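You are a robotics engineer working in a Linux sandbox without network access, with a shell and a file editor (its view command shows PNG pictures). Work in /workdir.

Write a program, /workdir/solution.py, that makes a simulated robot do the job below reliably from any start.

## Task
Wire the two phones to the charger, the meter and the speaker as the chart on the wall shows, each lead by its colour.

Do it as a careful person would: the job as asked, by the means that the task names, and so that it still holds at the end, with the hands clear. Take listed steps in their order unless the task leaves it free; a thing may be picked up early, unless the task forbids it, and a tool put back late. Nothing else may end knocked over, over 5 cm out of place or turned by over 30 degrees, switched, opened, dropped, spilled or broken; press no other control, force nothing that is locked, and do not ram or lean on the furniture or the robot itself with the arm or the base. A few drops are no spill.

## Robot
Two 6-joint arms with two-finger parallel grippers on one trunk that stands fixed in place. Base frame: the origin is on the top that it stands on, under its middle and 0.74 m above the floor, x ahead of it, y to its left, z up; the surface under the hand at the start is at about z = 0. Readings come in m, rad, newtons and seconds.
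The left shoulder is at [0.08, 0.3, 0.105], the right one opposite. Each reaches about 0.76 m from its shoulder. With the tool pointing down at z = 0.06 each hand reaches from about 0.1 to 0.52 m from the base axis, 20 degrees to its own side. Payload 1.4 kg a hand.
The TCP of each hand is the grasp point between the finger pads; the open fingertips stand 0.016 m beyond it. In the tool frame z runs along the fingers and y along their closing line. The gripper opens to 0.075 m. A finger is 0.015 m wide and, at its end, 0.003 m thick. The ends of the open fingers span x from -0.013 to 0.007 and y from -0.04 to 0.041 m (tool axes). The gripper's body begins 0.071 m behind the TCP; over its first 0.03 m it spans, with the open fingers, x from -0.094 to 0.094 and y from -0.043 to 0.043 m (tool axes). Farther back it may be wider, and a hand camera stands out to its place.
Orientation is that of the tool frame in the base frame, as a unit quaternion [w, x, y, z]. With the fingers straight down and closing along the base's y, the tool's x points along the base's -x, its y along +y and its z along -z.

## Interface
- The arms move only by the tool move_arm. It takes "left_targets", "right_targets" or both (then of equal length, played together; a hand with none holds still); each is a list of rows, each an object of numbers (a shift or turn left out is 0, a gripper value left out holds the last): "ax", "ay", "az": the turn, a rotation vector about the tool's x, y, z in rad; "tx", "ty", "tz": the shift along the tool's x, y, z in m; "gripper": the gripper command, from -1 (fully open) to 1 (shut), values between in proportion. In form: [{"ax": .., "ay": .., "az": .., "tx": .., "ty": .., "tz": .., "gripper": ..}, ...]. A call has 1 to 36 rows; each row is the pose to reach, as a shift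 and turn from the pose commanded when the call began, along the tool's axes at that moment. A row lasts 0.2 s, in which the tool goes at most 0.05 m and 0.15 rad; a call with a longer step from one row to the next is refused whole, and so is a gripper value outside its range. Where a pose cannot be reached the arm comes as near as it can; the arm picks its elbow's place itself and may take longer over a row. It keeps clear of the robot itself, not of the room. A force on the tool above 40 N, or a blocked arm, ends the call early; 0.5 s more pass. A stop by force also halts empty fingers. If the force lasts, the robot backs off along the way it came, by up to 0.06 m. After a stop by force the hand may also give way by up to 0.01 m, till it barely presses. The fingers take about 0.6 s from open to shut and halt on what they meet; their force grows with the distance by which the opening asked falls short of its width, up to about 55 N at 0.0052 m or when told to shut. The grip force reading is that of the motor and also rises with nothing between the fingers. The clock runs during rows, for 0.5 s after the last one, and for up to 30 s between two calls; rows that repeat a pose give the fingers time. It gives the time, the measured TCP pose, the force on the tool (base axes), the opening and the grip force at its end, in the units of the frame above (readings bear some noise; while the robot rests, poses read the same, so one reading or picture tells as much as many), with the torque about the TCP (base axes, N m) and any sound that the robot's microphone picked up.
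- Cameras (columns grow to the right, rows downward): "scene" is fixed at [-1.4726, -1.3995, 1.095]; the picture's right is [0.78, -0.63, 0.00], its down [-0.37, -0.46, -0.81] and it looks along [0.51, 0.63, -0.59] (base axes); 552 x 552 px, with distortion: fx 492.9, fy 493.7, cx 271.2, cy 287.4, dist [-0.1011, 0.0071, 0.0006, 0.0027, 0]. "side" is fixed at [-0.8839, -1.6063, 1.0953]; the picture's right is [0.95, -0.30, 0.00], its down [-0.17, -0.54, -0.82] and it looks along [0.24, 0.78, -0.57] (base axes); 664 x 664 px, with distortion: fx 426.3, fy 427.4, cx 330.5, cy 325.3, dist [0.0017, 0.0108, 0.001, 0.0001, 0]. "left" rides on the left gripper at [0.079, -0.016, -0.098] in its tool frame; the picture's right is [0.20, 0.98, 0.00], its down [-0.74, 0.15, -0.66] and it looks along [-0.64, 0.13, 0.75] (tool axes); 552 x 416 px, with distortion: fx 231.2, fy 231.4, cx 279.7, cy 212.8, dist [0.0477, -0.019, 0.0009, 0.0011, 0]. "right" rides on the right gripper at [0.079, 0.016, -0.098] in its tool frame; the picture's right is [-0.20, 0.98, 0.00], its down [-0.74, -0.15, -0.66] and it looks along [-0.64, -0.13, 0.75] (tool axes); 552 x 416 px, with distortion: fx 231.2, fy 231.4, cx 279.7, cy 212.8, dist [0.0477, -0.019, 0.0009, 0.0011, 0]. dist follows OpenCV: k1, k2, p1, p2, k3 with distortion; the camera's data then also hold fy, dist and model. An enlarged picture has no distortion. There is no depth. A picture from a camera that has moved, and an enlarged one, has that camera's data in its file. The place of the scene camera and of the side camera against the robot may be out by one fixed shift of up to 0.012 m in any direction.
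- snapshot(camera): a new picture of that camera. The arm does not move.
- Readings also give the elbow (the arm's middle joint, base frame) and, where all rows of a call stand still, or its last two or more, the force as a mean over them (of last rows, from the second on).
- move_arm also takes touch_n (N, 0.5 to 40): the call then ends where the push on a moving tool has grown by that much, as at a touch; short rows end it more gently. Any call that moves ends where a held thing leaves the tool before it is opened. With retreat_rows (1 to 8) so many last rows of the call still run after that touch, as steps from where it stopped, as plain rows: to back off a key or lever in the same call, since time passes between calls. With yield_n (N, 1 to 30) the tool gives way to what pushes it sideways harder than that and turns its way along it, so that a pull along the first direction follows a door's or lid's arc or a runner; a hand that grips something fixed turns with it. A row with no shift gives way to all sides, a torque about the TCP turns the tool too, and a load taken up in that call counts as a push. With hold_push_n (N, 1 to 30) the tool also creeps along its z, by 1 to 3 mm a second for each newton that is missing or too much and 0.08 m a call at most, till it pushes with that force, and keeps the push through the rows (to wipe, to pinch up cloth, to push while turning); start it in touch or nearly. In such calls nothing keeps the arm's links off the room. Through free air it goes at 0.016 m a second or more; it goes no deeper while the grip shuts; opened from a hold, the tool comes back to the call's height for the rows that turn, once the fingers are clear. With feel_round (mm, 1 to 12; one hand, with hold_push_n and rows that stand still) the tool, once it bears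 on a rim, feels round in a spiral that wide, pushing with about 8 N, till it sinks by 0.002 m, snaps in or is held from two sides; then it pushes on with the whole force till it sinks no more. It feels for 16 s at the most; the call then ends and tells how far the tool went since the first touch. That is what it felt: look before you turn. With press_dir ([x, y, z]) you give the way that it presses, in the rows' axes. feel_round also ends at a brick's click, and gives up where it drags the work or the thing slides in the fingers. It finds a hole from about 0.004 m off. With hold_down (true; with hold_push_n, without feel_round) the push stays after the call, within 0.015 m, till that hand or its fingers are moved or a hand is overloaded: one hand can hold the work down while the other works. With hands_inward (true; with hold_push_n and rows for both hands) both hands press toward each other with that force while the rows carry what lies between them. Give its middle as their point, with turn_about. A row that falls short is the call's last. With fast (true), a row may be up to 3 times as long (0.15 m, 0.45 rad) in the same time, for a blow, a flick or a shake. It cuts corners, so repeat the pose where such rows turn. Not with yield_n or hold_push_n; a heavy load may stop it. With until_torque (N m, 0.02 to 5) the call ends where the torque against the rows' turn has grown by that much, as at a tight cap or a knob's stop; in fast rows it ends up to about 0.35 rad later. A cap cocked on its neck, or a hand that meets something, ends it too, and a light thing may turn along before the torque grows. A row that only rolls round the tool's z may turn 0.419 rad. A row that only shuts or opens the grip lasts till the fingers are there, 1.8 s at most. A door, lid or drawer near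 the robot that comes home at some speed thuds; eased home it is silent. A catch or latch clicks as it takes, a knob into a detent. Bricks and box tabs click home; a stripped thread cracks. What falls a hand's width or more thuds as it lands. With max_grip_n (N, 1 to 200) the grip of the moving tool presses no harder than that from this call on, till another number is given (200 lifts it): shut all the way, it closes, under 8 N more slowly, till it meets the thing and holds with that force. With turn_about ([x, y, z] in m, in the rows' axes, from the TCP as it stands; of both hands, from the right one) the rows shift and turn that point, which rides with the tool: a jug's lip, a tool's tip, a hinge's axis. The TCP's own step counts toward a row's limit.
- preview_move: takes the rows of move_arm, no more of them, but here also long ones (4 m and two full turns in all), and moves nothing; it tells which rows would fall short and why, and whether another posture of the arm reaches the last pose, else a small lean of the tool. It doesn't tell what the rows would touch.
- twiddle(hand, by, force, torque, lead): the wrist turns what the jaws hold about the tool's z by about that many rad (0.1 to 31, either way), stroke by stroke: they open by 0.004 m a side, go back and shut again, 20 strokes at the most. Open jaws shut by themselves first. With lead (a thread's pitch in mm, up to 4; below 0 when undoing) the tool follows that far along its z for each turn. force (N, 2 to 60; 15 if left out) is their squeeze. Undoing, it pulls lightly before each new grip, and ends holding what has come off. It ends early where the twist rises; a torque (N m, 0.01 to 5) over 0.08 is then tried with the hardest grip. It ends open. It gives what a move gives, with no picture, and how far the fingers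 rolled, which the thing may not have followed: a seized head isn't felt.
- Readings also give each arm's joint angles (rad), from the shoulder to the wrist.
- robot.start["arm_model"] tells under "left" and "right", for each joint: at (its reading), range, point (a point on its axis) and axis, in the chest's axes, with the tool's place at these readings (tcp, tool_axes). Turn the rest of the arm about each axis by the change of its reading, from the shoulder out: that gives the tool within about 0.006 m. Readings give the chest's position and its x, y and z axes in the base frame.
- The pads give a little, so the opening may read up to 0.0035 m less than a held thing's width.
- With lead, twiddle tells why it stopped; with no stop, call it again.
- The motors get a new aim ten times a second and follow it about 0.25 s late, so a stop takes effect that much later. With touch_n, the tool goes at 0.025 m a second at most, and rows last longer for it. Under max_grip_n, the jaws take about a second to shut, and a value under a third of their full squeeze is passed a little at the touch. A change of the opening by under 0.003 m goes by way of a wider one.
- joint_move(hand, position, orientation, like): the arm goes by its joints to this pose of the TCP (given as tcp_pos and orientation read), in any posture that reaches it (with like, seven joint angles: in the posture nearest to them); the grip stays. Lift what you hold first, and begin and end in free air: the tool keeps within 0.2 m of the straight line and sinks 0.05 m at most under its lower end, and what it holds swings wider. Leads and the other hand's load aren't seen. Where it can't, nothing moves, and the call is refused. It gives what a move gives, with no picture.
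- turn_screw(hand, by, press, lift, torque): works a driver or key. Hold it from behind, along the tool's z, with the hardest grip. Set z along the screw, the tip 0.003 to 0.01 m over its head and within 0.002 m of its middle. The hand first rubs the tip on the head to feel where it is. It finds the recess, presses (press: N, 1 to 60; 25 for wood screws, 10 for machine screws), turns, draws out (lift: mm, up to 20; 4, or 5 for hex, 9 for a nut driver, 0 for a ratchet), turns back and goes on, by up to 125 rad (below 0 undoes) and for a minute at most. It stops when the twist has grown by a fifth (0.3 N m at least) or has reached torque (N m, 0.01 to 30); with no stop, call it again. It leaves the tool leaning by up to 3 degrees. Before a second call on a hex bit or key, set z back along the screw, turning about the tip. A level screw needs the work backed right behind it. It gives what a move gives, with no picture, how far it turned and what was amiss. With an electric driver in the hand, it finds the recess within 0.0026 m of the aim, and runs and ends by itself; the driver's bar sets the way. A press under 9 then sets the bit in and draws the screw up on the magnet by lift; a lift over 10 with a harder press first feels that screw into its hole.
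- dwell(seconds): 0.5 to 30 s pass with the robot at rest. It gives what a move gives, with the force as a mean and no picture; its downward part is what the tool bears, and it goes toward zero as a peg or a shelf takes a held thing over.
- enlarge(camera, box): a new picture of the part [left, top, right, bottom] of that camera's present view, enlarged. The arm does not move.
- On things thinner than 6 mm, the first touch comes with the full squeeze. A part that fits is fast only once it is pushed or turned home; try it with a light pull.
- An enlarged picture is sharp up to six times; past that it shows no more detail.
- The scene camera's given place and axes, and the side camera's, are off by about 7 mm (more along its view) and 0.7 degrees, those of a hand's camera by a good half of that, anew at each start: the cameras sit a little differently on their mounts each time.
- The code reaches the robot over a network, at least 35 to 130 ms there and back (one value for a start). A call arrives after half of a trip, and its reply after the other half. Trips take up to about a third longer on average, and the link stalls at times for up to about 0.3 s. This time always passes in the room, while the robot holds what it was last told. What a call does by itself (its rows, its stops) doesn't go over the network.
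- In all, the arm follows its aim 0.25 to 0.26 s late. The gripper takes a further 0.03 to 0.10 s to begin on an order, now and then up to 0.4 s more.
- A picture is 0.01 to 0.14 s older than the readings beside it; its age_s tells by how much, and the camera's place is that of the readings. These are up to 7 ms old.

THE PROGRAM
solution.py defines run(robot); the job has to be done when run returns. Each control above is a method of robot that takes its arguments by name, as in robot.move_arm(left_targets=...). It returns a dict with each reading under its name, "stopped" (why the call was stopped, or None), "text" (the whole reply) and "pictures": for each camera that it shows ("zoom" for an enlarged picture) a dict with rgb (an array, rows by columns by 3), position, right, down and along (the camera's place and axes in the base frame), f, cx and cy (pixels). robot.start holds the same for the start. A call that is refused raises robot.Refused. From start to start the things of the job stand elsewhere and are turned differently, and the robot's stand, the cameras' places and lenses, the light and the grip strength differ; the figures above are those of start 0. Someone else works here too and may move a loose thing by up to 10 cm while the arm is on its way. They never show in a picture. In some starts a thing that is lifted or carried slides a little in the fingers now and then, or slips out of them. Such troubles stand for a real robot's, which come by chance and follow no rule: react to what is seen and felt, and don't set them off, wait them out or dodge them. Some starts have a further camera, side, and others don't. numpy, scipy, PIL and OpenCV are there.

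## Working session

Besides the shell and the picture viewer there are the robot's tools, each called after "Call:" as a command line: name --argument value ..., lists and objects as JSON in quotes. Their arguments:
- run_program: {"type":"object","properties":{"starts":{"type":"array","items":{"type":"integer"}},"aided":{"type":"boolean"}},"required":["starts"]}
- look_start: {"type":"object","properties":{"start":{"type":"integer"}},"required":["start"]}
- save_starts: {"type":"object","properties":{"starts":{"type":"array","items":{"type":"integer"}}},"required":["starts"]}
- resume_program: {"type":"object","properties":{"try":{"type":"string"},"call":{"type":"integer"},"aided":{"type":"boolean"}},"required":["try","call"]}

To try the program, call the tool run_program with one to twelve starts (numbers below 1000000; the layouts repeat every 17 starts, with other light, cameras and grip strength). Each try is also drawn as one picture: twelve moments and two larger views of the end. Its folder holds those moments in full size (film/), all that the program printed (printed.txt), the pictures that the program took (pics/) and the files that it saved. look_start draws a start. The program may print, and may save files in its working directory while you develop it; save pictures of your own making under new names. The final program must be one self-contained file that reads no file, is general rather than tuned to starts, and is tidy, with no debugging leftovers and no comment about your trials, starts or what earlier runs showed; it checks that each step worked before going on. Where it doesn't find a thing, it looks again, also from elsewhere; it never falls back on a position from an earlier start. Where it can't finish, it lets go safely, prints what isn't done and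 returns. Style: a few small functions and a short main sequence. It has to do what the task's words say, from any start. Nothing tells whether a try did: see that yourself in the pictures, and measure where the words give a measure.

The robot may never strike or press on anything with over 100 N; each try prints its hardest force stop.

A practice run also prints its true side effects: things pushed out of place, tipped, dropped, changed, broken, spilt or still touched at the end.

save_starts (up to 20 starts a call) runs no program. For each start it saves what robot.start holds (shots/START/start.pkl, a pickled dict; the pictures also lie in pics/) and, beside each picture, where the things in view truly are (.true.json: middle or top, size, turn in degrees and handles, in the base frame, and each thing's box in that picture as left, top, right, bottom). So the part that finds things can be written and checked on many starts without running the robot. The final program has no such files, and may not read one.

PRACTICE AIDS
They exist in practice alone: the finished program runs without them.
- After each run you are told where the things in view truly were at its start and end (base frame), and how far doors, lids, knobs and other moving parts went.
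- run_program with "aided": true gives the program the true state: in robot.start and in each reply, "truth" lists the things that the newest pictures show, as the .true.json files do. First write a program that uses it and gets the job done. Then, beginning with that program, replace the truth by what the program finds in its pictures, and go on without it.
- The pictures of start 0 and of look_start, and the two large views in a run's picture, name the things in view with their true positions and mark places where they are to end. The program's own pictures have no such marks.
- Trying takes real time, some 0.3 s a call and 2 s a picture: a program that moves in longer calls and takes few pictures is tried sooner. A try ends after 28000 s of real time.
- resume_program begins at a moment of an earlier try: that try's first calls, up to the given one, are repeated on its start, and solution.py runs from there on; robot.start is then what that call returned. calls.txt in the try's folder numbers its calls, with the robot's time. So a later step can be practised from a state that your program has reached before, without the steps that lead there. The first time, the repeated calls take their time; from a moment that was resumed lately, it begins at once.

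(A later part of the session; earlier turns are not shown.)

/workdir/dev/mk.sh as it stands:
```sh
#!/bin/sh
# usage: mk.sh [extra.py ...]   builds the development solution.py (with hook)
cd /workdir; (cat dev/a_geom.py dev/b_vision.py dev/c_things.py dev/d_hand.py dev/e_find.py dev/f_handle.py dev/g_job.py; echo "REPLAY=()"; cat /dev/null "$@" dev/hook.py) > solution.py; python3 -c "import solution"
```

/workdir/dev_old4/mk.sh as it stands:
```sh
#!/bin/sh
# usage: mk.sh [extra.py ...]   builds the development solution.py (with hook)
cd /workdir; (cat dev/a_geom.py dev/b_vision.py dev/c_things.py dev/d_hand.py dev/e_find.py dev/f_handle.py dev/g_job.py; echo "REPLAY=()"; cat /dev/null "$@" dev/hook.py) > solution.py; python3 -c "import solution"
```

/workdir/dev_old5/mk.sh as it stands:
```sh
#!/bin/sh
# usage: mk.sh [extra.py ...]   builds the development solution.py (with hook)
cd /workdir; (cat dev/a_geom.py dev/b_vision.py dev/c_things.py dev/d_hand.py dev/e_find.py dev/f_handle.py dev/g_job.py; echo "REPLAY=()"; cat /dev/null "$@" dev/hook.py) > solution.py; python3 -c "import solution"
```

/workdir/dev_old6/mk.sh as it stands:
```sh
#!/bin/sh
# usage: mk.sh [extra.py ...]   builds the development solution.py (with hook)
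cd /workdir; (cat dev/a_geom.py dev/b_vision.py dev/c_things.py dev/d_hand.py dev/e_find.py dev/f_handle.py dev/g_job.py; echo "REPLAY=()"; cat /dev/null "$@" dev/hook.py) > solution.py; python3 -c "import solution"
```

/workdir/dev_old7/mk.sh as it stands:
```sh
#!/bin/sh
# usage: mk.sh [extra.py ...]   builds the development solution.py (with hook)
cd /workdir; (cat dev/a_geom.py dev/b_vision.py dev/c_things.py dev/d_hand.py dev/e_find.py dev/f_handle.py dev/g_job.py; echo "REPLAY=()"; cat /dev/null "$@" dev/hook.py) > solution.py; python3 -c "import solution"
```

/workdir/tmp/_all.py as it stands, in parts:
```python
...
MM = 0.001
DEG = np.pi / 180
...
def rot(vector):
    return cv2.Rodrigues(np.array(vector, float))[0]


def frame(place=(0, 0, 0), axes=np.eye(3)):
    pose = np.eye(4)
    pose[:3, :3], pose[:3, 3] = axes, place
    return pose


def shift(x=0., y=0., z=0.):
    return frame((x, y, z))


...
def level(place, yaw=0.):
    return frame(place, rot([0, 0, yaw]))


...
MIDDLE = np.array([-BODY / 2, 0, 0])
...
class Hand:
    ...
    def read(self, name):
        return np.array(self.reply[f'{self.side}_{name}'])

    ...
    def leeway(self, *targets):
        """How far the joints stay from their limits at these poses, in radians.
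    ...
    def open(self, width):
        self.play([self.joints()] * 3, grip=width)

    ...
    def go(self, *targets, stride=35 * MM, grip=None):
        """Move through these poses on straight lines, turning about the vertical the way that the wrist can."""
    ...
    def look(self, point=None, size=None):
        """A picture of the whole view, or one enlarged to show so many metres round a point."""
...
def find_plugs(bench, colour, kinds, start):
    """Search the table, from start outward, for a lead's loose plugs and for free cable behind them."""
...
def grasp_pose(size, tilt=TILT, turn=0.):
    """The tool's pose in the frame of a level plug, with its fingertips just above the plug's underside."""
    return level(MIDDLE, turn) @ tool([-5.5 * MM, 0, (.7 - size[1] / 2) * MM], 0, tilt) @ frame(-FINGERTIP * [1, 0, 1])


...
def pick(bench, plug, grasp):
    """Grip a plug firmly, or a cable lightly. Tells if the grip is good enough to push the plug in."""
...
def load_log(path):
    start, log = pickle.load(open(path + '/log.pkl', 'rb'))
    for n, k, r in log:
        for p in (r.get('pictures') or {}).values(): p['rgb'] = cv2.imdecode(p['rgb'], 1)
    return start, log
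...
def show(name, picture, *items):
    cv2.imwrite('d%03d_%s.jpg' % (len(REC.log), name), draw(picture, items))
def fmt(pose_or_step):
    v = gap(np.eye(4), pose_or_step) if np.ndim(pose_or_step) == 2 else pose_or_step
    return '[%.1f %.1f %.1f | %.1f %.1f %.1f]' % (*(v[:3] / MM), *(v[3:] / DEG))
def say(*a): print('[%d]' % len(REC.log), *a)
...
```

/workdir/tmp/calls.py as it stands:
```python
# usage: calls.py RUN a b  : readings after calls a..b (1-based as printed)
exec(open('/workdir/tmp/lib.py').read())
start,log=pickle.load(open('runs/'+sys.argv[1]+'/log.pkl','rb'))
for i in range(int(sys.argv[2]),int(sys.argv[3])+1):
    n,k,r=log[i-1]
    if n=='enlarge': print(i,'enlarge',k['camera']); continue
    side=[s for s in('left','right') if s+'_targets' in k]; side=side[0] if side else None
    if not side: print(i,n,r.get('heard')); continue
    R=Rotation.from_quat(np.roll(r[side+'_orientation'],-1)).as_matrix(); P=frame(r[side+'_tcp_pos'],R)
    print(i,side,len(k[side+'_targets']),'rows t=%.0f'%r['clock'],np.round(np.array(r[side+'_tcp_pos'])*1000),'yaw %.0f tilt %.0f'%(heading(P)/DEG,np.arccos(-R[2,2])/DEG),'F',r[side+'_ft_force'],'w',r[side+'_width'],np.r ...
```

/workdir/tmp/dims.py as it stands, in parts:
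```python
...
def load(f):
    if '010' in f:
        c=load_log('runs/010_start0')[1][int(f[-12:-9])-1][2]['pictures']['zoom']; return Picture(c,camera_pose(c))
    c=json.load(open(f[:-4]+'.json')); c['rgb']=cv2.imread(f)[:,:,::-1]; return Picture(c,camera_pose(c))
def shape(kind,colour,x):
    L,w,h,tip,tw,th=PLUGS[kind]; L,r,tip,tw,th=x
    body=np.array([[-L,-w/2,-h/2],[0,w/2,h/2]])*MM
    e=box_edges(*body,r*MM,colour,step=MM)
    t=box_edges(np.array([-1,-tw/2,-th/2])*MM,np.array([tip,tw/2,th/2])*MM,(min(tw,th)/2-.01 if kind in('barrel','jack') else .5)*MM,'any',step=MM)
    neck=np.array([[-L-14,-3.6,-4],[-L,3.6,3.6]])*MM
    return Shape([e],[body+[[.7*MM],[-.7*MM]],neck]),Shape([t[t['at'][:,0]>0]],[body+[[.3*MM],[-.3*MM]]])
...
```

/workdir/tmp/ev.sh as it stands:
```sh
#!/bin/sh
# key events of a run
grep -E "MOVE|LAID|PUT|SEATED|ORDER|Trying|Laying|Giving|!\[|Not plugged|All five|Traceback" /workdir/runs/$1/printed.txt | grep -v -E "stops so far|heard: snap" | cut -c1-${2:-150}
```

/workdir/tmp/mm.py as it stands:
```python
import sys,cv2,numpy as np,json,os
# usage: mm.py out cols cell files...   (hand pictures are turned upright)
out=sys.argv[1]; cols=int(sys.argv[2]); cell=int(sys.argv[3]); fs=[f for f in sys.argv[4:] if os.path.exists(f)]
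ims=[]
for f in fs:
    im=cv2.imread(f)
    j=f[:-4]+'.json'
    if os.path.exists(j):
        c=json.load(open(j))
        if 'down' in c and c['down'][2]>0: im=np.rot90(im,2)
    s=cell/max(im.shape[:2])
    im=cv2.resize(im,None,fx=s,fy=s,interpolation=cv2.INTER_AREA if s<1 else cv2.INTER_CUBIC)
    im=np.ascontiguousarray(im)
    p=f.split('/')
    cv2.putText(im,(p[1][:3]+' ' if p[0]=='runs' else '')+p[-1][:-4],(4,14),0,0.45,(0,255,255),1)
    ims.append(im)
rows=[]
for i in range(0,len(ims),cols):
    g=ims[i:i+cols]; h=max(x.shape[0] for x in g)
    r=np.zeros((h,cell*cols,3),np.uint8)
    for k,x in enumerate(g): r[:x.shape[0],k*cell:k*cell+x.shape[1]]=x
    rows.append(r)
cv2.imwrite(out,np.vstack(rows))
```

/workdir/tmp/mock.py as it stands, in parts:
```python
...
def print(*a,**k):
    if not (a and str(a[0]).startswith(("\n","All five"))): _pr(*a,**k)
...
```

```bash
cd /workdir; for s in 97 92 85 76; do echo "== $s"; sh tmp/ev.sh 025_start$s 150 | grep -v LAID; done
```

```text
== 97
[38] ORDER purple {'black': ['orange'], 'blue': ['orange', 'purple', 'red'], 'orange': ['purple'], 'purple': [], 'red': ['black', 'orange']}
[42] MOVE purple meter OUT (16, 9) [-148.0 -39.6 3.9 | -0.1 1.4 15.7] True right 40 0 cost 0.00 [   0. -186.] 60.4
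[78] SEATED meter OUT
[83] MOVE purple pink phone USB (13, 8) [-103.5 -276.4 2.7 | 2.0 0.7 -31.3] True right 40 0 cost 0.03 None 127.4
[109] SEATED pink phone USB
[118] ORDER orange {'black': ['orange'], 'blue': ['orange', 'red'], 'orange': [], 'red': ['black', 'blue', 'orange']}
[122] MOVE orange charger 2 (16, 9) [-135.8 151.5 7.2 | 12.0 1.3 32.3] True left 40 0 cost 0.12 [  0. -82.] 176.9
[154] SEATED charger 2
[159] MOVE orange meter IN (8, 13) [-103.0 -156.5 4.4 | -0.1 0.5 -92.5] False left 22 0 cost 1.81 None 239.8
[166] PUT [-110.  -30.    4.] -40 0.037
[173] MOVE orange meter IN (13, 8) [-107.2 -73.8 3.6 | 2.4 0.6 -50.9] True left 40 0 cost 0.03 None 266.4
[199] SEATED meter IN
[208] ORDER black {'black': [], 'blue': ['red'], 'red': ['black', 'blue']}
[213] MOVE black speaker AUX (10, 10) [-89.0 194.7 5.0 | -0.6 -1.2 29.3] True left 40 0 cost 0.12 [  0. 155.] 321.7
[245] SEATED speaker AUX
[250] MOVE black white phone jack (10, 10) [-84.6 -13.9 3.4 | 0.1 6.2 -33.0] True left 40 0 cost 0.03 None 378.1
[278] SEATED white phone jack
[287] ORDER blue {'blue': ['red'], 'red': ['blue']}
[294] MOVE red speaker 5 V (11, 11) [-60.9 65.7 4.8 | -0.6 0.2 -15.7] False left 22 0 cost 0.96 [-100.  390.] 436.5
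Trying again: the fingers do not close on one red plug alone
[306] MOVE red charger 5 V (11, 11) [-56.3 54.2 4.9 | 0.8 0.1 -10.9] False left 22 0 cost 1.38 [-100.  310.] 451.5
  ![313] stopped in row 2 (left hand): the held thing left the tool; the commanded pose is now the measured one
Trying again: stopped in row 2 (left hand): the held thing left the tool; the commanded pose is now the measured one
[319] MOVE red speaker 5 V (11, 11) [-56.4 145.7 2.9 | -1.2 -0.5 19.7] False left 22 0 cost 1.78 [-100.  390.] 467.5
[330] PUT [-120.  390.    4.] 0 0.0
[341] ORDER blue {'blue': [], 'red': ['blue']}
[345] MOVE blue white phone USB (13, 8) [-114.4 57.3 5.7 | 11.8 1.4 38.4] True left 40 0 cost 0.48 [ 0. 70.] 518.3
[380] SEATED white phone USB
[385] MOVE blue charger 1 (16, 9) [-117.3 -23.7 3.3 | 1.1 0.7 -35.0] True left 40 0 cost -0.00 None 592.6
[409] SEATED charger 1
[418] ORDER red {'red': []}
[423] MOVE red speaker 5 V (11, 11) [-108.6 391.9 5.3 | -0.4 3.5 -7.8] True left 40 0 cost 0.21 [  0. 195.] 644.4
[453] SEATED speaker 5 V
[458] MOVE red charger 5 V (11, 11) [-78.2 21.8 4.6 | 2.7 8.2 -34.3] True left 40 0 cost 0.03 None 700.0
[482] SEATED charger 5 V
All five leads are plugged in.
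== 92
[38] ORDER black {'black': ['orange'], 'blue': ['black', 'orange', 'red'], 'orange': ['purple', 'red'], 'purple': ['blue'], 'red': ['black', 'orange']
[43] MOVE orange meter IN (13, 8) [-56.9 30.7 4.6 | 0.0 1.4 -9.9] False left 22 0 cost 0.88 [-100.  310.] 60.2
[54] PUT [-120.  310.    4.] 0 0.0
[65] ORDER black {'black': [], 'blue': ['red'], 'orange': ['purple', 'red'], 'purple': ['blue'], 'red': ['black']}
[70] MOVE black white phone jack (10, 10) [-46.9 117.3 6.5 | 0.9 1.4 50.8] True left 40 0 cost 0.03 [ 0. 97.] 113.6
[104] SEATED white phone jack
[109] MOVE black speaker AUX (10, 10) [-121.5 197.3 5.0 | 1.8 2.2 47.8] True left 40 0 cost 0.03 None 174.3
[143] SEATED speaker AUX
[152] ORDER red {'blue': ['red'], 'orange': ['purple', 'red'], 'purple': ['blue'], 'red': []}
[157] MOVE red speaker 5 V (11, 11) [-87.0 -23.3 4.4 | 0.0 -0.5 21.7] True left 40 0 cost 0.27 [  0. 195.] 235.0
[193] SEATED speaker 5 V
[198] MOVE red charger 5 V (11, 11) [-101.9 102.3 4.6 | 1.0 3.1 -32.9] True left 40 0 cost 0.03 None 299.9
[230] SEATED charger 5 V
[239] ORDER orange {'blue': ['purple'], 'orange': [], 'purple': ['blue']}
[244] MOVE orange meter IN (13, 8) [-104.9 309.9 4.1 | 0.6 -0.2 8.2] True left 40 0 cost 0.28 [   0. -146.] 356.8
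[276] SEATED meter IN
[281] MOVE orange charger 2 (16, 9) [-115.5 -43.3 3.5 | -1.6 2.2 43.8] True left 40 0 cost -0.00 None 416.1
[309] SEATED charger 2
[318] ORDER blue {'blue': ['purple'], 'purple': ['blue']}
[324] MOVE purple meter OUT (16, 9) [-35.4 33.3 3.7 | -0.0 -0.0 11.8] False left 22 0 cost 1.91 [-100.  390.] 473.2
[335] PUT [-120.  390.    4.] 0 0.0
[346] ORDER blue {'blue': [], 'purple': ['blue']}
[350] MOVE blue white phone USB (13, 8) [-63.0 -239.8 3.8 | -1.0 0.9 -2.7] True left 40 0 cost 0.03 [ 0. 70.] 521.1
[381] SEATED white phone USB
[386] MOVE blue charger 1 (16, 9) [-124.2 -36.4 3.3 | 1.4 0.7 -49.3] True left 40 0 cost -0.00 None 586.8
[414] SEATED charger 1
[423] ORDER purple {'purple': []}
[428] MOVE purple meter OUT (16, 9) [-105.6 389.3 5.0 | -0.1 2.4 -10.7] True left 40 0 cost 0.33 [   0. -186.] 641.9
[458] SEATED meter OUT
[464] MOVE purple pink phone USB (13, 8) [-99.4 -290.9 3.2 | 2.7 0.6 -37.5] True right 40 0 cost 0.03 None 704.7
  ![494] stopped in row 5 (right hand): the arm was blocked; the commanded pose is now the measured one
  ![500] heard: pop
[523] SEATED pink phone USB
All five leads are plugged in.
== 85
[38] ORDER black {'black': ['orange'], 'blue': ['orange', 'purple', 'red'], 'orange': ['purple', 'red'], 'purple': ['blue'], 'red': ['black', 'orange'
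[42] MOVE orange charger 2 (16, 9) [-102.7 103.2 3.3 | -0.4 0.2 20.0] False left 22 0 cost 0.92 [-100.  390.] 54.0
[54] PUT [-120.  390.    4.] 0 0.0
[65] ORDER black {'black': [], 'blue': ['purple', 'red'], 'orange': ['purple', 'red'], 'purple': ['blue'], 'red': ['black']}
[70] MOVE black white phone jack (10, 10) [-80.1 177.7 4.6 | -0.5 -1.7 -12.0] True left 40 0 cost 0.03 [ 0. 97.] 128.7
[100] SEATED white phone jack
[105] MOVE black speaker AUX (10, 10) [-115.1 197.3 5.6 | 1.9 1.1 44.4] True left 40 0 cost 0.03 None 185.2
[131] SEATED speaker AUX
[140] ORDER red {'blue': ['purple', 'red'], 'orange': ['purple', 'red'], 'purple': ['blue'], 'red': []}
[144] MOVE red charger 5 V (11, 11) [-38.8 -65.7 5.5 | 0.5 0.3 17.9] True right 40 0 cost 0.19 [0. 2.] 236.4
[176] SEATED charger 5 V
[181] MOVE red speaker 5 V (11, 11) [-71.5 67.7 4.6 | -0.1 0.3 19.9] True left 40 0 cost 0.03 None 231.2
[208] SEATED speaker 5 V
[217] ORDER blue {'blue': ['purple'], 'orange': ['purple'], 'purple': ['blue']}
[221] MOVE purple pink phone USB (13, 8) [-159.9 -90.5 1.8 | -1.5 1.5 3.3] False left 22 0 cost 1.00 [-100.  310.] 347.3
[233] PUT [-80. 340.   4.] 0 0.063
[244] ORDER blue {'blue': [], 'orange': [], 'purple': ['blue']}
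[248] MOVE blue white phone USB (13, 8) [-74.4 -252.8 3.1 | -0.1 0.0 -10.4] True right 40 0 cost 0.03 [ 0. 70.] 414.3
[278] SEATED white phone USB
[283] MOVE blue charger 1 (16, 9) [-103.6 -26.1 2.7 | 1.6 0.6 -39.0] True right 40 0 cost -0.00 None 474.8
[313] SEATED charger 1
[322] ORDER orange {'orange': [], 'purple': []}
[326] MOVE orange charger 2 (16, 9) [-104.5 390.2 4.7 | 0.1 0.5 -5.8] True left 40 0 cost 0.28 [  0. -82.] 530.5
Trying again: another lead lies across one orange plug
[335] MOVE orange meter IN (13, 8) [-112.3 316.5 5.1 | 2.0 0.3 -21.0] False left 22 0 cost 2.01 [   0.   -101.52] 541.2
[346] PUT [-130. -110.    4.] 0 0.022
[355] MOVE orange meter IN (13, 8) [-114.8 -103.6 3.5 | -1.9 1.5 22.1] True right 40 0 cost 0.22 [   0. -146.] 593.6
[387] SEATED meter IN
[392] MOVE orange charger 2 (16, 9) [-118.8 -54.5 3.0 | -2.6 0.5 45.9] True right 40 0 cost -0.00 None 651.4
[424] SEATED charger 2
[433] ORDER purple {'purple': []}
[437] MOVE purple pink phone USB (13, 8) [-63.2 342.6 3.9 | -0.4 0.2 15.4] False left 22 0 cost 1.27 [   0.   -101.46] 709.9
[448] PUT [-200. -130.    4.] 0 0.168
[457] MOVE purple meter OUT (16, 9) [-184.3 -73.1 2.2 | -1.4 1.5 15.5] True right 40 0 cost 0.02 [   0. -186.] 764.3
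[487] SEATED meter OUT
[492] MOVE purple pink phone USB (13, 8) [-97.4 -280.9 2.2 | 2.9 1.2 -39.0] True right 40 0 cost 0.03 None 822.5
[522] SEATED pink phone USB
All five leads are plugged in.
== 76
[38] ORDER purple {'black': ['orange'], 'blue': ['orange', 'red'], 'orange': ['purple', 'red'], 'purple': [], 'red': ['black', 'orange']}
[42] MOVE purple meter OUT (16, 9) [-61.6 -152.8 3.2 | 0.5 -0.3 -18.0] True right 40 0 cost 0.08 [   0. -186.] 58.8
[70] SEATED meter OUT
[75] MOVE purple pink phone USB (8, 13) [-124.9 -234.8 6.3 | -5.2 1.5 -26.2] False right 22 0 cost 1.73 None 112.5
[82] PUT [-120. -100.    4.] 0 0.013
[89] MOVE purple pink phone USB (8, 13) [-100.4 -150.0 7.5 | 24.2 -3.2 -20.7] False right 22 0 cost 1.73 None 134.5
[96] PUT [-180. -250.    4.] 0 0.108
[103] MOVE purple pink phone USB (8, 13) [-155.5 -260.2 4.3 | 4.0 17.0 -35.2] False right 22 0 cost 1.73 None 155.3
Trying again: one purple plug is no longer where it was
[110] MOVE purple pink phone USB (4, 4) [-192.5 -221.3 2.0 | 0.0 0.0 -60.0] False right 5 0 cost 2.32 None 164.2
[116] PUT [-140. -320.    4.] -40 0.187
[123] MOVE purple pink phone USB (8, 13) [-143.9 -332.7 6.6 | -17.2 10.4 -55.3] False right 22 0 cost 1.73 None 184.3
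[130] PUT [-120. -100.    4.] 0 0.011
[137] MOVE purple pink phone USB (8, 13) [-119.5 -182.1 4.0 | 10.0 -0.7 -44.3] False right 22 0 cost 1.73 None 210.2
[144] PUT [-180. -250.    4.] 0 0.113
[151] MOVE purple pink phone USB (4, 4) [-206.5 -227.3 2.0 | 0.0 0.0 -60.0] False right 5 0 cost 2.32 None 234.2
  ![156] stopped in row 2 (right hand): the held thing left the tool; the commanded pose is now the measured one
Trying again: stopped in row 2 (right hand): the held thing left the tool; the commanded pose is now the measured one
[161] MOVE purple pink phone USB (8, 13) [-162.9 -269.0 4.9 | 2.3 8.2 -35.1] False right 22 0 cost 1.73 None 249.1
Trying again: one purple plug is no longer where it was
[168] MOVE purple pink phone USB (4, 4) [-213.7 -214.8 2.0 | 0.0 0.0 -80.0] False right 5 0 cost 2.32 None 258.4
  ![173] stopped in row 2 (right hand): the held thing left the tool; the commanded pose is now the measured one
Trying again: stopped in row 2 (right hand): the held thing left the tool; the commanded pose is now the measured one
[182] ORDER black {'black': ['orange'], 'blue': ['orange'], 'orange': ['red'], 'red': ['black', 'orange']}
[186] MOVE orange charger 2 (16, 9) [-75.0 114.2 3.9 | 0.3 -0.2 -6.7] False left 22 0 cost 0.90 [-100.  390.] 286.8
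[197] PUT [-120.  390.    4.] 0 0.0
[208] ORDER black {'black': [], 'blue': [], 'orange': ['red'], 'red': ['black']}
[213] MOVE black white phone jack (10, 10) [-67.7 163.1 6.4 | 0.1 -0.2 -0.6] True left 40 0 cost 0.03 [ 0. 97.] 345.8
[243] SEATED white phone jack
[248] MOVE black speaker AUX (10, 10) [-113.9 198.6 5.3 | 1.7 0.7 42.5] True left 40 0 cost 0.03 None 403.1
[274] SEATED speaker AUX
[283] ORDER blue {'blue': [], 'orange': ['red'], 'red': []}
[287] MOVE blue white phone USB (13, 8) [-28.4 -285.1 3.9 | 0.0 0.8 8.0] False right 22 0 cost 1.04 [ 0.   55.03] 452.1
[298] PUT [-120.   40.    4.] 0 0.025
[307] MOVE blue white phone USB (13, 8) [-105.1 32.4 2.9 | 1.2 0.5 -15.4] True left 40 0 cost 0.06 [ 0. 70.] 503.8
[337] SEATED white phone USB
[342] MOVE blue charger 1 (16, 9) [-111.0 -34.7 3.3 | 1.7 0.8 -43.8] True left 40 0 cost -0.00 None 557.4
[370] SEATED charger 1
[379] ORDER red {'orange': ['red'], 'red': []}
[387] MOVE red charger 5 V (11, 11) [-68.7 -95.3 6.2 | 4.7 -5.2 89.1] True right 40 0 cost 0.25 [0. 2.] 615.0
[398] PUT [-130.  -70.    4.] 0 0.063
[407] MOVE red speaker 5 V (11, 11) [-112.5 -69.7 4.4 | -0.2 0.4 6.5] True left 40 0 cost 0.49 [  0. 195.] 662.4
[441] SEATED speaker 5 V
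[446] MOVE red charger 5 V (11, 11) [-144.6 96.0 3.6 | 6.3 7.9 -97.7] True left 40 0 cost 0.03 None 725.6
[470] SEATED charger 5 V
[479] ORDER orange {'orange': []}
[484] MOVE orange meter IN (13, 8) [-109.4 316.7 4.1 | 0.6 0.3 -21.7] True left 40 0 cost 0.24 [   0. -146.] 779.9
[514] SEATED meter IN
[519] MOVE orange charger 2 (16, 9) [-95.6 -51.7 4.4 | -1.8 2.5 34.4] True left 40 0 cost -0.00 None 842.9
[549] SEATED charger 2
[574] ORDER purple {'purple': []}
[578] MOVE purple pink phone USB (8, 13) [-184.4 -287.9 4.5 | 1.7 3.6 -58.4] False right 22 0 cost 1.73 None 913.4
[585] PUT [-100. -110.    4.] 0 0.077
[592] MOVE purple pink phone USB (8, 13) [-87.3 -90.3 5.5 | 0.3 2.5 47.2] False right 22 0 cost 1.73 None 938.8
[599] PUT [-120. -270.    4.] 0 0.004
[606] MOVE purple pink phone USB (8, 13) [-91.1 -268.8 5.6 | 0.8 0.4 -28.2] False right 22 0 cost 1.73 None 961.4
[613] PUT [-120. -110.    4.] 40 0.061
[620] MOVE purple pink phone USB (8, 13) [-98.7 -103.3 5.3 | -1.9 4.7 58.3] False right 22 0 cost 1.73 None 986.0
[627] PUT [-120. -270.    4.] 0 0.004
[634] MOVE purple pink phone USB (8, 13) [-100.1 -286.5 5.5 | 0.7 0.5 -36.0] False right 22 0 cost 1.73 None 1011.0
[641] PUT [-120. -110.    4.] 0 0.056
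[648] MOVE purple pink phone USB (8, 13) [-111.0 -90.3 5.3 | 1.0 8.0 58.0] False right 22 0 cost 1.73 None 1033.2
[655] PUT [-120. -270.    4.] 0 0.004
[662] MOVE purple pink phone USB (8, 13) [-88.8 -269.1 5.7 | 0.7 -0.2 -22.4] False right 22 0 cost 1.73 None 1056.6
[669] PUT [-120. -110.    4.] 0 0.057
[676] MOVE purple pink phone USB (8, 13) [-100.8 -89.1 6.1 | 13.5 12.9 47.6] False right 22 0 cost 1.73 None 1079.1
[683] PUT [-120. -270.    4.] 0 0.004
[690] MOVE purple pink phone USB (8, 13) [-94.3 -266.0 6.9 | 23.9 -1.8 -15.1] False right 22 0 cost 1.73 None 1102.7
[697] PUT [-120. -110.    4.] 40 0.056
[704] MOVE purple pink phone USB (8, 13) [-101.2 -105.5 5.0 | -2.2 7.0 49.8] False right 22 0 cost 1.73 None 1128.8
[711] PUT [-120. -270.    4.] 0 0.004
[738] ORDER purple {'purple': []}
[741] MOVE purple pink phone USB (8, 13) [-96.5 -284.5 5.5 | 0.6 -0.5 -26.4] False right 22 0 cost 1.73 None 1177.7
[748] PUT [-120. -110.    4.] 0 0.062
[755] MOVE purple pink phone USB (8, 13) [-100.5 -90.3 6.5 | 17.1 12.7 45.1] False right 22 0 cost 1.73 None 1200.1
[762] PUT [-120. -270.    4.] 0 0.004
[769] MOVE purple pink phone USB (8, 13) [-93.5 -266.2 5.6 | 0.8 -0.3 -18.4] False right 22 0 cost 1.73 None 1222.6
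[776] PUT [-120. -110.    4.] 40 0.057
[783] MOVE purple pink phone USB (8, 13) [-97.8 -104.2 5.0 | -2.2 7.5 48.1] False right 22 0 cost 1.73 None 1246.8
[790] PUT [-120. -270.    4.] 0 0.004
[797] MOVE purple pink phone USB (8, 13) [-93.1 -266.2 5.6 | 0.8 -0.1 -18.2] False right 22 0 cost 1.73 None 1270.5
[804] PUT [-120. -110.    4.] 0 0.057
[811] MOVE purple pink phone USB (8, 13) [-95.3 -89.7 6.1 | 19.5 13.1 42.3] False right 22 0 cost 1.73 None 1292.4
[818] PUT [-120. -270.    4.] 0 0.004
[825] MOVE purple pink phone USB (8, 13) [-99.8 -268.4 6.7 | 23.9 -1.8 -16.8] False right 22 0 cost 1.73 None 1314.3
[832] PUT [-120. -110.    4.] 40 0.056
[839] MOVE purple pink phone USB (8, 13) [-99.3 -105.0 5.1 | -1.9 6.5 49.5] False right 22 0 cost 1.73 None 1339.5
[846] PUT [-120. -270.    4.] 0 0.004
[853] MOVE purple pink phone USB (8, 13) [-96.7 -267.8 7.1 | 21.1 0.1 -15.6] False right 22 0 cost 1.73 None 1362.6
[860] PUT [-120. -110.    4.] 0 0.058
[867] MOVE purple pink phone USB (8, 13) [-93.5 -88.8 5.9 | 17.7 12.3 42.4] False right 22 0 cost 1.73 None 1383.5
[874] PUT [-120. -270.    4.] 0 0.004
Not plugged in: pink phone USB
```

```bash
cd /workdir; R=runs/025_start76; python3 tmp/mm.py tmp/m.jpg 3 460 $R/d040_over.jpg $R/d042_examine.jpg $R/d048_shut.jpg $R/d055_held.jpg $R/d074_over.jpg $R/d075_examine.jpg $R/d088_over.jpg $R/d102_over.jpg $R/d122_over.jpg; ls $R | head -40 | tr '\n' ' '; python3 tmp/calls.py 025_start76 44 58 | cut -c1-130; cat dev/x9.py
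```

```text
calls.txt d031_chart.jpg d033_over.jpg d035_over.jpg d038_over.jpg d040_over.jpg d041_examine.jpg d042_examine.jpg d044_examine.jpg d048_shut.jpg d055_held.jpg d074_over.jpg d075_examine.jpg d077_examine.jpg d081_shut.jpg d088_over.jpg d089_examine.jpg d091_examine.jpg d095_shut.jpg d102_over.jpg d103_examine.jpg d105_examine.jpg d109_over.jpg d110_examine.jpg d112_cable.jpg d116_shut.jpg d122_over.jpg d123_examine.jpg d125_examine.jpg d129_shut.jpg d136_over.jpg d137_examine.jpg d139_examine.jpg d143_shut.jpg d150_over.jpg d151_examine.jpg d153_cable.jpg d160_over.jpg d161_examine.jpg d163_examine.jpg 44 enlarge right
45 right 5 rows t=66 [ 388. -112.   23.] yaw -20 tilt 34 F [-1.5, -0.8, 0.1] w 0.0258 [0.66, 0.3, 0.0, 1.92, 0.61, 2.08, 0.91]  
46 right 4 rows t=67 [ 387. -111.    8.] yaw -20 tilt 34 F [0.5, -0.6, 0.6] w 0.0258 [0.66, 0.32, 0.0, 1.96, 0.55, 2.08, 0.92]  
47 right 2 rows t=69 [ 387. -111.    7.] yaw -20 tilt 34 F [-0.8, -0.4, 0.3] w 0.0153 [0.66, 0.32, 0.0, 1.97, 0.54, 2.08, 0.92]  
48 enlarge right
49 right 2 rows t=70 [ 387. -111.    7.] yaw -20 tilt 34 F [0.3, 0.4, 0.5] w 0.0147 [0.66, 0.32, 0.0, 1.96, 0.55, 2.08, 0.92]  
50 right 26 rows t=77 [ 372. -137.  438.] yaw 26 tilt 63 F [-0.1, -0.5, -1.7] w 0.0147 [0.46, 0.03, 0.0, 0.75, 1.26, 1.54, 0.06]  
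51 right 14 rows t=81 [ 363. -161.  454.] yaw 68 tilt 78 F [-0.4, 0.4, -0.1] w 0.0147 [-0.03, 0.13, 0.0, 0.72, 1.33, 0.38, -0.4]  
52 dwell None
53 right 26 rows t=88 [295. -64. 195.] yaw 86 tilt 38 F [1.5, 0.4, 0.9] w 0.0147 [0.59, 0.05, 0.0, 1.55, 1.2, 1.0, -0.76]  
54 right 21 rows t=93 [ 391. -149.   23.] yaw -2 tilt 33 F [1.0, 0.1, 0.0] w 0.0147 [0.51, 0.14, 0.0, 2.15, 0.34, 1.86, 0.46]  
55 enlarge right
56 right 4 rows t=95 [ 417. -146.   45.] yaw -3 tilt 32 F [-1.1, 0.7, 0.3] w 0.0147 [0.47, 0.2, 0.0, 1.98, 0.47, 1.82, 0.45]  
57 enlarge right
58 right 8 rows t=97 [ 437. -147.   47.] yaw -2 tilt 31 F [-0.9, -0.4, -0.4] w 0.0147 [0.44, 0.26, 0.0, 1.88, 0.49, 1.81, 0.42]  
def hp(hand, place, extra):
    away = np.array(place[:2]) + hand.errors[18:20] - hand.points[0, :2]
    for more, tilt in product((extra, extra * .7, extra * .4, 0, .4, -.4), (*range(40, 125, 5), 30, 20)):
        pose = tool(place, np.arctan2(away[1], away[0]) + more, tilt * DEG)
        if hand.leeway(pose) > .1: return pose
def run(robot):
    bench = Bench(robot)
    for hand in bench.hands: calibrate(bench, hand)
    right, hand = bench.hands
    plugs = find_plugs(bench, 'black', ['jack', 'jack'], np.array([-.12, .18, 0]))
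    plug = plugs[0]
    pick(bench, plug, Grasp(hand, TILT, 0), True)
    lift_and_lay(hand, plug, np.array([-.12, .18, 0]), -1)
    base, back = ((-.04, .1), (-.08, .13)), ((-.07, .06), (-.1, .08))
    V = dict(A=(-1, (-.12, .18), 0, base), B=(-1, (-.12, .18), 50, base), C=(-1, (-.12, .18), 0, back), D=(-1, (-.12, .18), 50, back),
             E=(-1, (-.09, .18), 0, ((-.09, .04), (-.13, .05))), F=(-1, (-.12, .23), 0, base), G=(-1, (-.1, .2), 50, ((-.06, .08), (-.11, .1))),
             H=(1, (-.12, .075), 0, base), I=(1, (-.12, .075), 50, base), J=(1, (-.12, .075), 0, back))
    for name, (side, landing, extra, (p1, p2)) in 2 * list(V.items()):
      try:
        x, y = landing + .04 * unit(landing + hand.errors[18:20] - hand.points[0, :2])
        seat = socket_pose('speaker AUX' if side > 0 else 'white phone jack')
        e = side * extra * DEG
        rise = [hp(hand, (-.09, y, z), 0) for z in (.15, .25, .35)] + [hp(hand, (x, y, .46), e)]
        way = [hp(hand, p, e) for p in ((x, y, .38), (x + p1[0], y + side * p1[1], .27), (x + p2[0], y + side * p2[1], .15))]
        hand.go(*[p for p in rise if p is not None], stride=25 * MM); robot.dwell(seconds=1.5)
        hand.go(*[p for p in way if p is not None], stride=15 * MM)
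        hand.travel(shift(-.05, seat[1, 3], .022) @ grasp_pose(plug.size), seat @ shift(-.022) @ grasp_pose(plug.size), stride=25 * MM)
        truth = robot.snapshot(camera='scene')['truth']
        things = truth['things'] if isinstance(truth, dict) else truth
        O = hand.errors[18:]
        lead = [t for t in things if t['name'] == 'black lead']
        low = [t for t in things if t['name'] == 'black plug' and t['centre'][2] < .02]
        say('RESULT', name, [None if p is None else (round(heading(p) / DEG), round(np.arccos(-p[2, 2]) / DEG)) for p in way],
            [(np.round((t['centre'] - O) * 1000).tolist(), t['yaw'] + 90) for t in low], [np.round((np.array(t['corners']) - O) * 1000).astype(int).tolist() for t in lead])
        hand.go(shift(-.06, seat[1, 3], .06) @ grasp_pose(plug.size))
      except Trouble as t: say('TROUBLE', name, t)
    print('\n' * 3 + ' ' * 3000 + '.')
```

View /workdir/tmp/m.jpg

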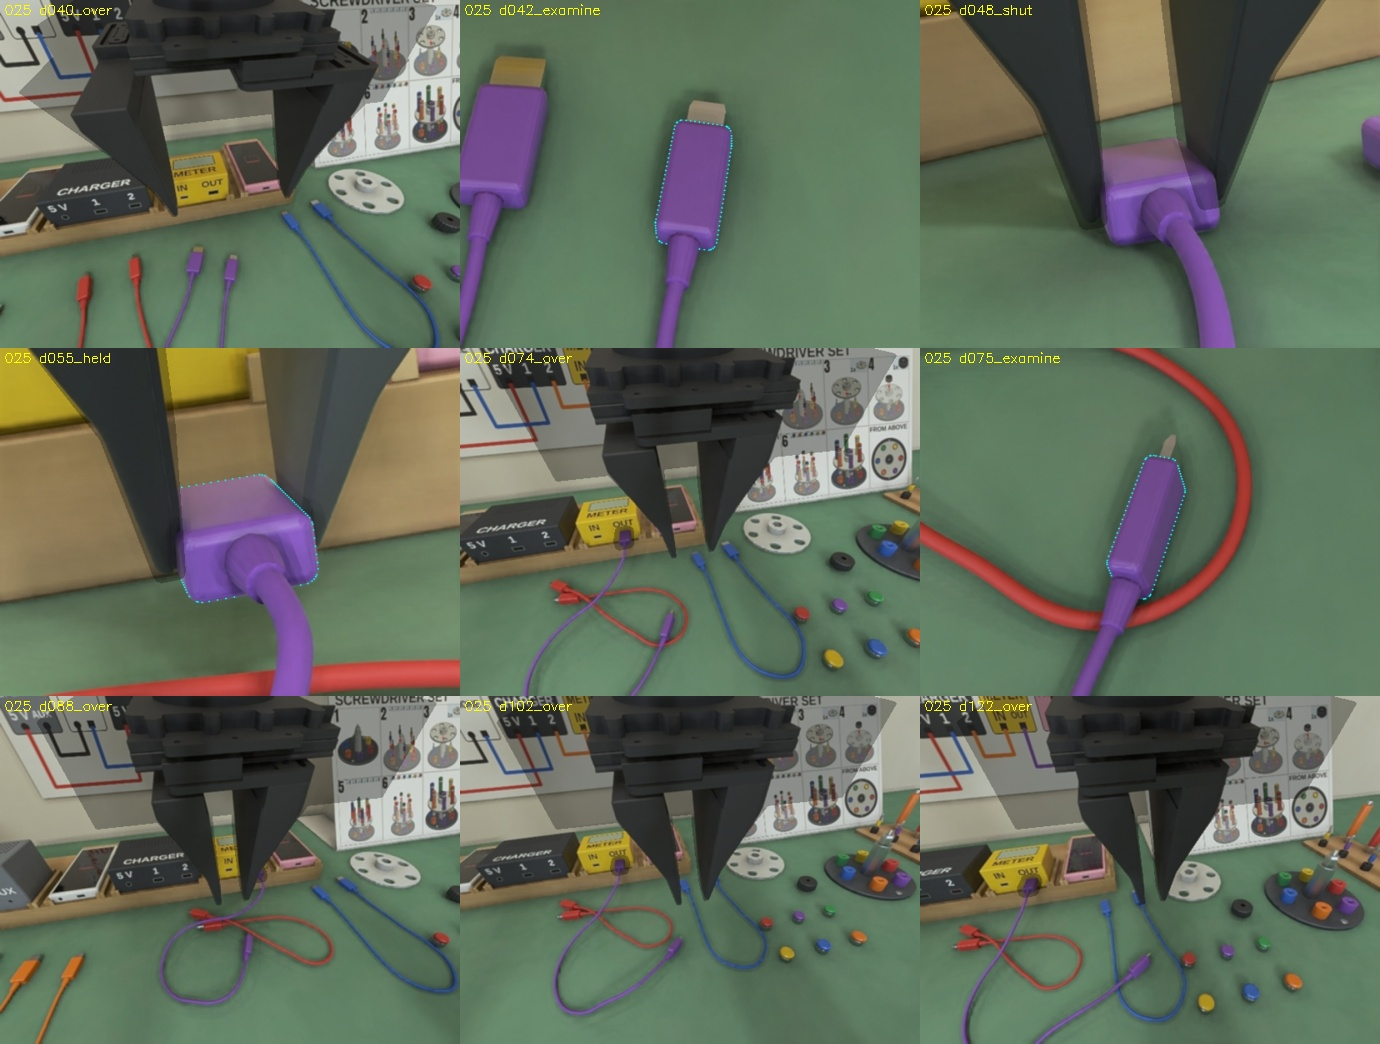

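```bash
cd /workdir && cat > dev/x10.py <<'EOF'
REPLAY=('/workdir/runs/025_start76', 82)
def rolled(place, yaw, roll, plug, grasp, pitch=0):
    return level(place, yaw) @ frame(axes=rot([0, pitch * DEG, 0])) @ frame(-MIDDLE, rot([roll * DEG, 0, 0])) @ grasp_pose(plug.size, grasp.tilt, grasp.turn)
def put_down(bench, plug, grasp, costs, anchor):
    hand = grasp.hand
    spot = np.array([-.12, -.1, .008])
    for name, tip, twist in (('a', 50, 0), ('b', -50, 0), ('c', 50, 90), ('d', -50, -90), ('e', 50, 120), ('f', -50, -120)):
      try:
        hand.go(shift(z=.06) @ hand.pose(), stride=25 * MM)
        if twist:
            opts = [rolled([-.14, y, .13], yaw * DEG, twist, plug, grasp, pitch) for pitch in (0, -30, -60) for y in (-.12, -.2, -.04) for yaw in (0, 30, -30, 60, -60)]
            ok = [p for p in opts if hand.leeway(p) > .08]
            say('TWIST', twist, len(ok), ok and fmt(ok[0]))
            if ok:
                hand.go(rolled([-.14, -.12, .13], 0, twist / 3, plug, grasp), ok[0], stride=25 * MM); hand.robot.dwell(seconds=10)
                hand.robot.snapshot(camera='side') if 'side' in hand.robot.start['pictures'] else hand.robot.snapshot(camera='scene')
                hand.go(rolled([-.14, -.12, .13], 0, twist / 3, plug, grasp), stride=25 * MM)
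        pose = next(p for yaw in (20, 40, 0, 60) if hand.leeway(p := rolled(spot, yaw * DEG, tip, plug, grasp)) > .05)
        hand.go(shift(z=.05) @ pose, stride=25 * MM); hand.go(pose, stride=8 * MM)
        show('down', hand.look(spot, .08))
        hand.open(hand.read('width') + 4 * MM)
        show('open', hand.look(spot, .08))
        hand.go(hand.pose() @ shift(z=-.035), stride=8 * MM)
        show('back', hand.look(spot, .08))
        hand.go(shift(z=.05) @ hand.pose())
        plug = find_plugs(bench, 'purple', ['C'], spot)[0]
        say('RESULT', name, tip, twist, plug.size, fmt(plug.pose))
        pick(bench, plug, grasp)
      except (Trouble, StopIteration) as t:
        say('TROUBLE', name, repr(t)); break
    print('\n' * 3 + ' ' * 3000 + '.')
    raise RuntimeError('done')
EOF
sh dev/mk.sh dev/x10.py; sed -n 80,85p runs/025_start76/calls.txt | cut -c1-150; python3 tmp/calls.py 025_start76 80 84
```

```text
80 121.0 s move_arm
81 121.1 s enlarge
82 122.1 s move_arm
83 127.2 s move_arm
84 128.6 s move_arm
85 129.8 s move_arm
80 right 2 rows t=121 [ 324. -191.   17.] yaw -29 tilt 16 F [-0.9, -0.7, 1.6] w 0.0074 [0.44, 0.18, 0.0, 2.05, 0.85, 1.85, 0.92]  
81 enlarge right
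82 right 2 rows t=122 [ 324. -191.   17.] yaw -29 tilt 16 F [-0.9, -0.6, 1.5] w 0.0074 [0.44, 0.18, 0.0, 2.05, 0.85, 1.85, 0.92]  
83 right 22 rows t=127 [347. -65.  27.] yaw -9 tilt 40 F [0.5, -0.3, 0.6] w 0.0074 [0.42, 0.16, 0.0, 2.25, 0.16, 1.13, 0.76]  
84 right 4 rows t=129 [348. -68.   8.] yaw -9 tilt 40 F [0.3, 0.4, -0.4] w 0.0074 [0.41, 0.21, 0.0, 2.28, 0.08, 1.12, 0.76]  
```

Call:
resume_program --try "025_start76" --call 82

```text
start 76: the program ran to its end; ended at 353 s after 119 calls; force stops 0; side effects: none; picture: runs/026_start76/film.png
truly, at the start (base frame, m): black lead middle [0.283, 0.241, 0.002]; black plug middle [0.388, 0.266, 0.005], turned -91.0 degrees; black plug middle [0.387, 0.212, 0.005], turned -91.0 degrees; orange lead middle [0.271, 0.151, 0.002]; orange plug middle [0.376, 0.166, 0.005], turned -97.0 degrees; orange plug middle [0.369, 0.112, 0.004], turned -97.0 degrees; red lead middle [0.291, -0.025, 0.003]; red plug middle [0.397, -0.029, 0.006], turned -79.0 degrees; purple lead middle [0.286, -0.079, 0.003]; purple plug middle [0.389, -0.099, 0.005], turned -108.0 degrees; purple plug middle [0.369, -0.138, 0.004], turned -112.0 degrees; blue lead middle [0.325, -0.278, 0.002]; blue plug middle [0.421, -0.237, 0.004], turned -82.0 degrees; blue plug middle [0.43, -0.291, 0.005], turned -82.0 degrees; test speaker middle [0.499, 0.225, 0.066], turned -90.0 degrees; red swivel cap middle [0.308, -0.33, 0.007], turned -90.0 degrees
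truly, at the end (base frame, m): black lead middle [0.283, 0.241, 0.002]; black plug middle [0.388, 0.266, 0.005], turned -91.0 degrees; black plug middle [0.387, 0.212, 0.005], turned -91.0 degrees; orange lead middle [0.271, 0.151, 0.002]; orange plug middle [0.376, 0.166, 0.005], turned -97.0 degrees; orange plug middle [0.369, 0.112, 0.004], turned -97.0 degrees; red lead middle [0.366, -0.141, 0.006]; red plug middle [0.394, -0.061, 0.006], turned 176.0 degrees; red plug middle [0.421, -0.047, 0.007], turned 138.0 degrees; purple lead middle [0.34, -0.069, 0.016]; purple plug middle [0.45, -0.136, 0.046], turned -91.0 degrees; purple plug middle [0.353, -0.051, 0.007], turned 128.0 degrees; blue lead middle [0.325, -0.278, 0.002]; blue plug middle [0.421, -0.237, 0.004], turned -82.0 degrees; blue plug middle [0.43, -0.291, 0.005], turned -82.0 degrees; charge meter middle [0.494, -0.117, 0.052], turned -90.0 degrees
                                                                                                                                                                                                                                                                                                                                                                                                                                                                                                                                                                                                                                                                                                                                                                                                                                                                                                                                                                                                                                                                                                                                                                                                                                                                                                                                                                                                                                                                                                                      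                                                                                                                                                                                                                                                                               .
Traceback (most recent call last):
  File "solution.py", line 1451, in run
    try: _main(REC)
         ~~~~~^^^^^
  File "solution.py", line 1356, in run
    connect(bench, leads)
    ~~~~~~~^^^^^^^^^^^^^^
  File "solution.py", line 1331, in connect
    handle(bench, leads, lead, aside=False)
    ~~~~~~^^^^^^^^^^^^^^^^^^^^^^^^^^^^^^^^^
  File "solution.py", line 1311, in handle
    make_move(bench, lead, move := min(moves, key=lambda move: move.cost))
    ~~~~~~~~~^^^^^^^^^^^^^^^^^^^^^^^^^^^^^^^^^^^^^^^^^^^^^^^^^^^^^^^^^^^^^
  File "solution.py", line 1299, in make_move
    spot = put_down(bench, plug, move.grasp, lead.costs(bench, hand, side, anchor), anchor)
  File "solution.py", line 1399, in put_down
    raise RuntimeError('done')
RuntimeError: done
```

```bash
cd /workdir; R=runs/026_start76; grep -E "RESULT|TWIST|TROUBLE|!\[" $R/printed.txt | cut -c1-150; python3 tmp/mm.py tmp/m.jpg 6 232 $(ls $R/d*_down.jpg $R/d*_open.jpg $R/d*_back.jpg | sort)
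```

```text
  ![68] heard: snap
[94] RESULT a 50 0 (8, 13) [-94.4 -88.4 8.9 | 15.4 -3.2 30.7]
[113] RESULT b -50 0 (8, 13) [-106.7 -97.5 9.1 | 2.2 -9.1 43.0]
[121] TWIST 90 8 [-145.0 -131.7 130.0 | 22.4 115.2 115.2]
  ![124] taken
[137] RESULT c 50 90 (8, 13) [-108.6 -100.8 5.8 | 10.4 3.1 32.1]
[145] TWIST -90 3 [-152.6 -118.5 130.0 | -65.3 75.1 -75.1]
  ![149] taken
[161] RESULT d -50 -90 (8, 13) [-106.2 -105.3 5.5 | 7.5 1.7 25.8]
[169] TWIST 120 0 []
[180] RESULT e 50 120 (8, 13) [-123.8 -186.1 9.1 | 14.3 -5.4 33.0]
[188] TWIST -120 0 []
[199] RESULT f -50 -120 (8, 13) [-99.0 -90.9 8.7 | 8.8 -3.8 41.0]
[201] TROUBLE f Trouble('one purple plug is no longer where it was')
```

View /workdir/tmp/m.jpg

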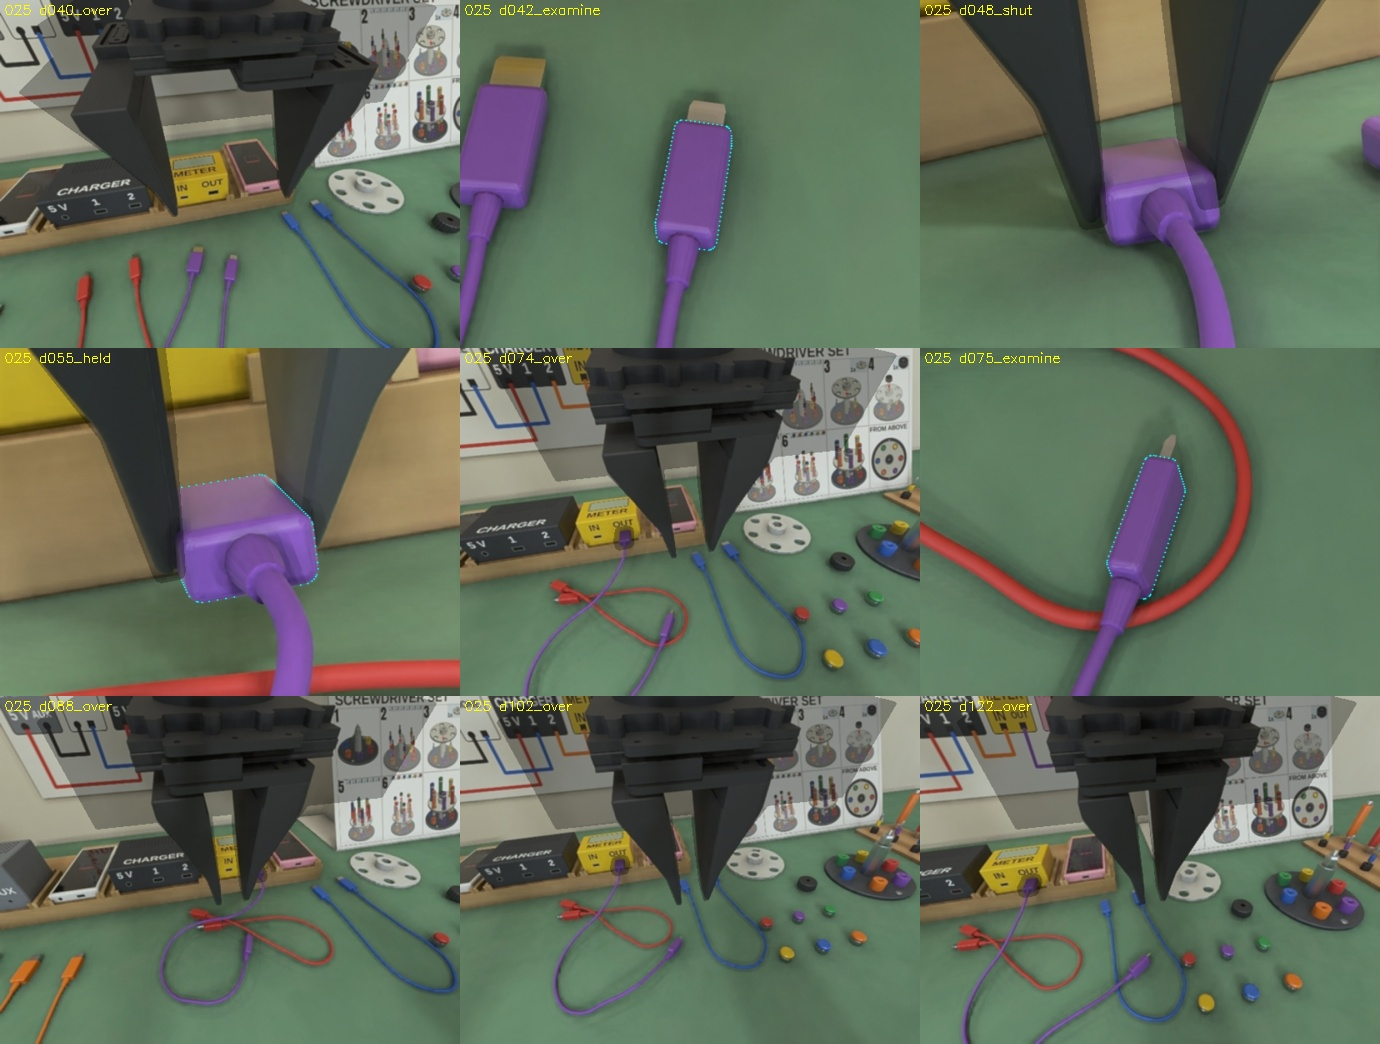

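```bash
cd /workdir; cat > tmp/big.py <<'EOF'
import sys,pickle,cv2,numpy as np
# big.py out cols cell run:call:x0,y0,x1,y1 (fractions, upright)
ims=[]; logs={}
cols=int(sys.argv[1]); cell=int(sys.argv[2])
for a in sys.argv[3:]:
    run,n,*box=a.split(':'); n=int(n)
    if run not in logs: logs[run]=pickle.load(open('/workdir/runs/'+run+'/log.pkl','rb'))[1]
    log=logs[run]
    while not log[n-1][2].get('pictures'): n+=1
    k,p=list(log[n-1][2]['pictures'].items())[0]
    im=cv2.imdecode(p['rgb'],1)[...,::-1]
    if k in('zoom','left','right') and log[n-1][1].get('camera') in ('left','right'): im=im[::-1,::-1]
    if box:
        x0,y0,x1,y1=map(float,box[0].split(',')); h,w=im.shape[:2]; im=im[int(y0*h):int(y1*h),int(x0*w):int(x1*w)]
    im=cv2.resize(np.ascontiguousarray(im),(cell,int(cell*im.shape[0]/im.shape[1])),interpolation=cv2.INTER_CUBIC); cv2.putText(im,a[:16],(4,16),0,.5,(0,255,255)); ims.append(im)
h=max(i.shape[0] for i in ims); r=np.zeros((h*-(-len(ims)//cols),cell*cols,3),np.uint8)
for k,i in enumerate(ims): r[k//cols*h:k//cols*h+i.shape[0],k%cols*cell:k%cols*cell+cell]=i
cv2.imwrite('/workdir/tmp/m.jpg',r)
EOF
python3 tmp/big.py 2 690 025_start76:88:.1,.45,.8,1 025_start76:102:.05,.45,.75,1 025_start76:136:.05,.45,.75,1 025_start76:591:.05,.45,.75,1 025_start76:605:.05,.45,.75,1 026_start76:136:.1,.45,.8,1
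```

```text
(no output)
```

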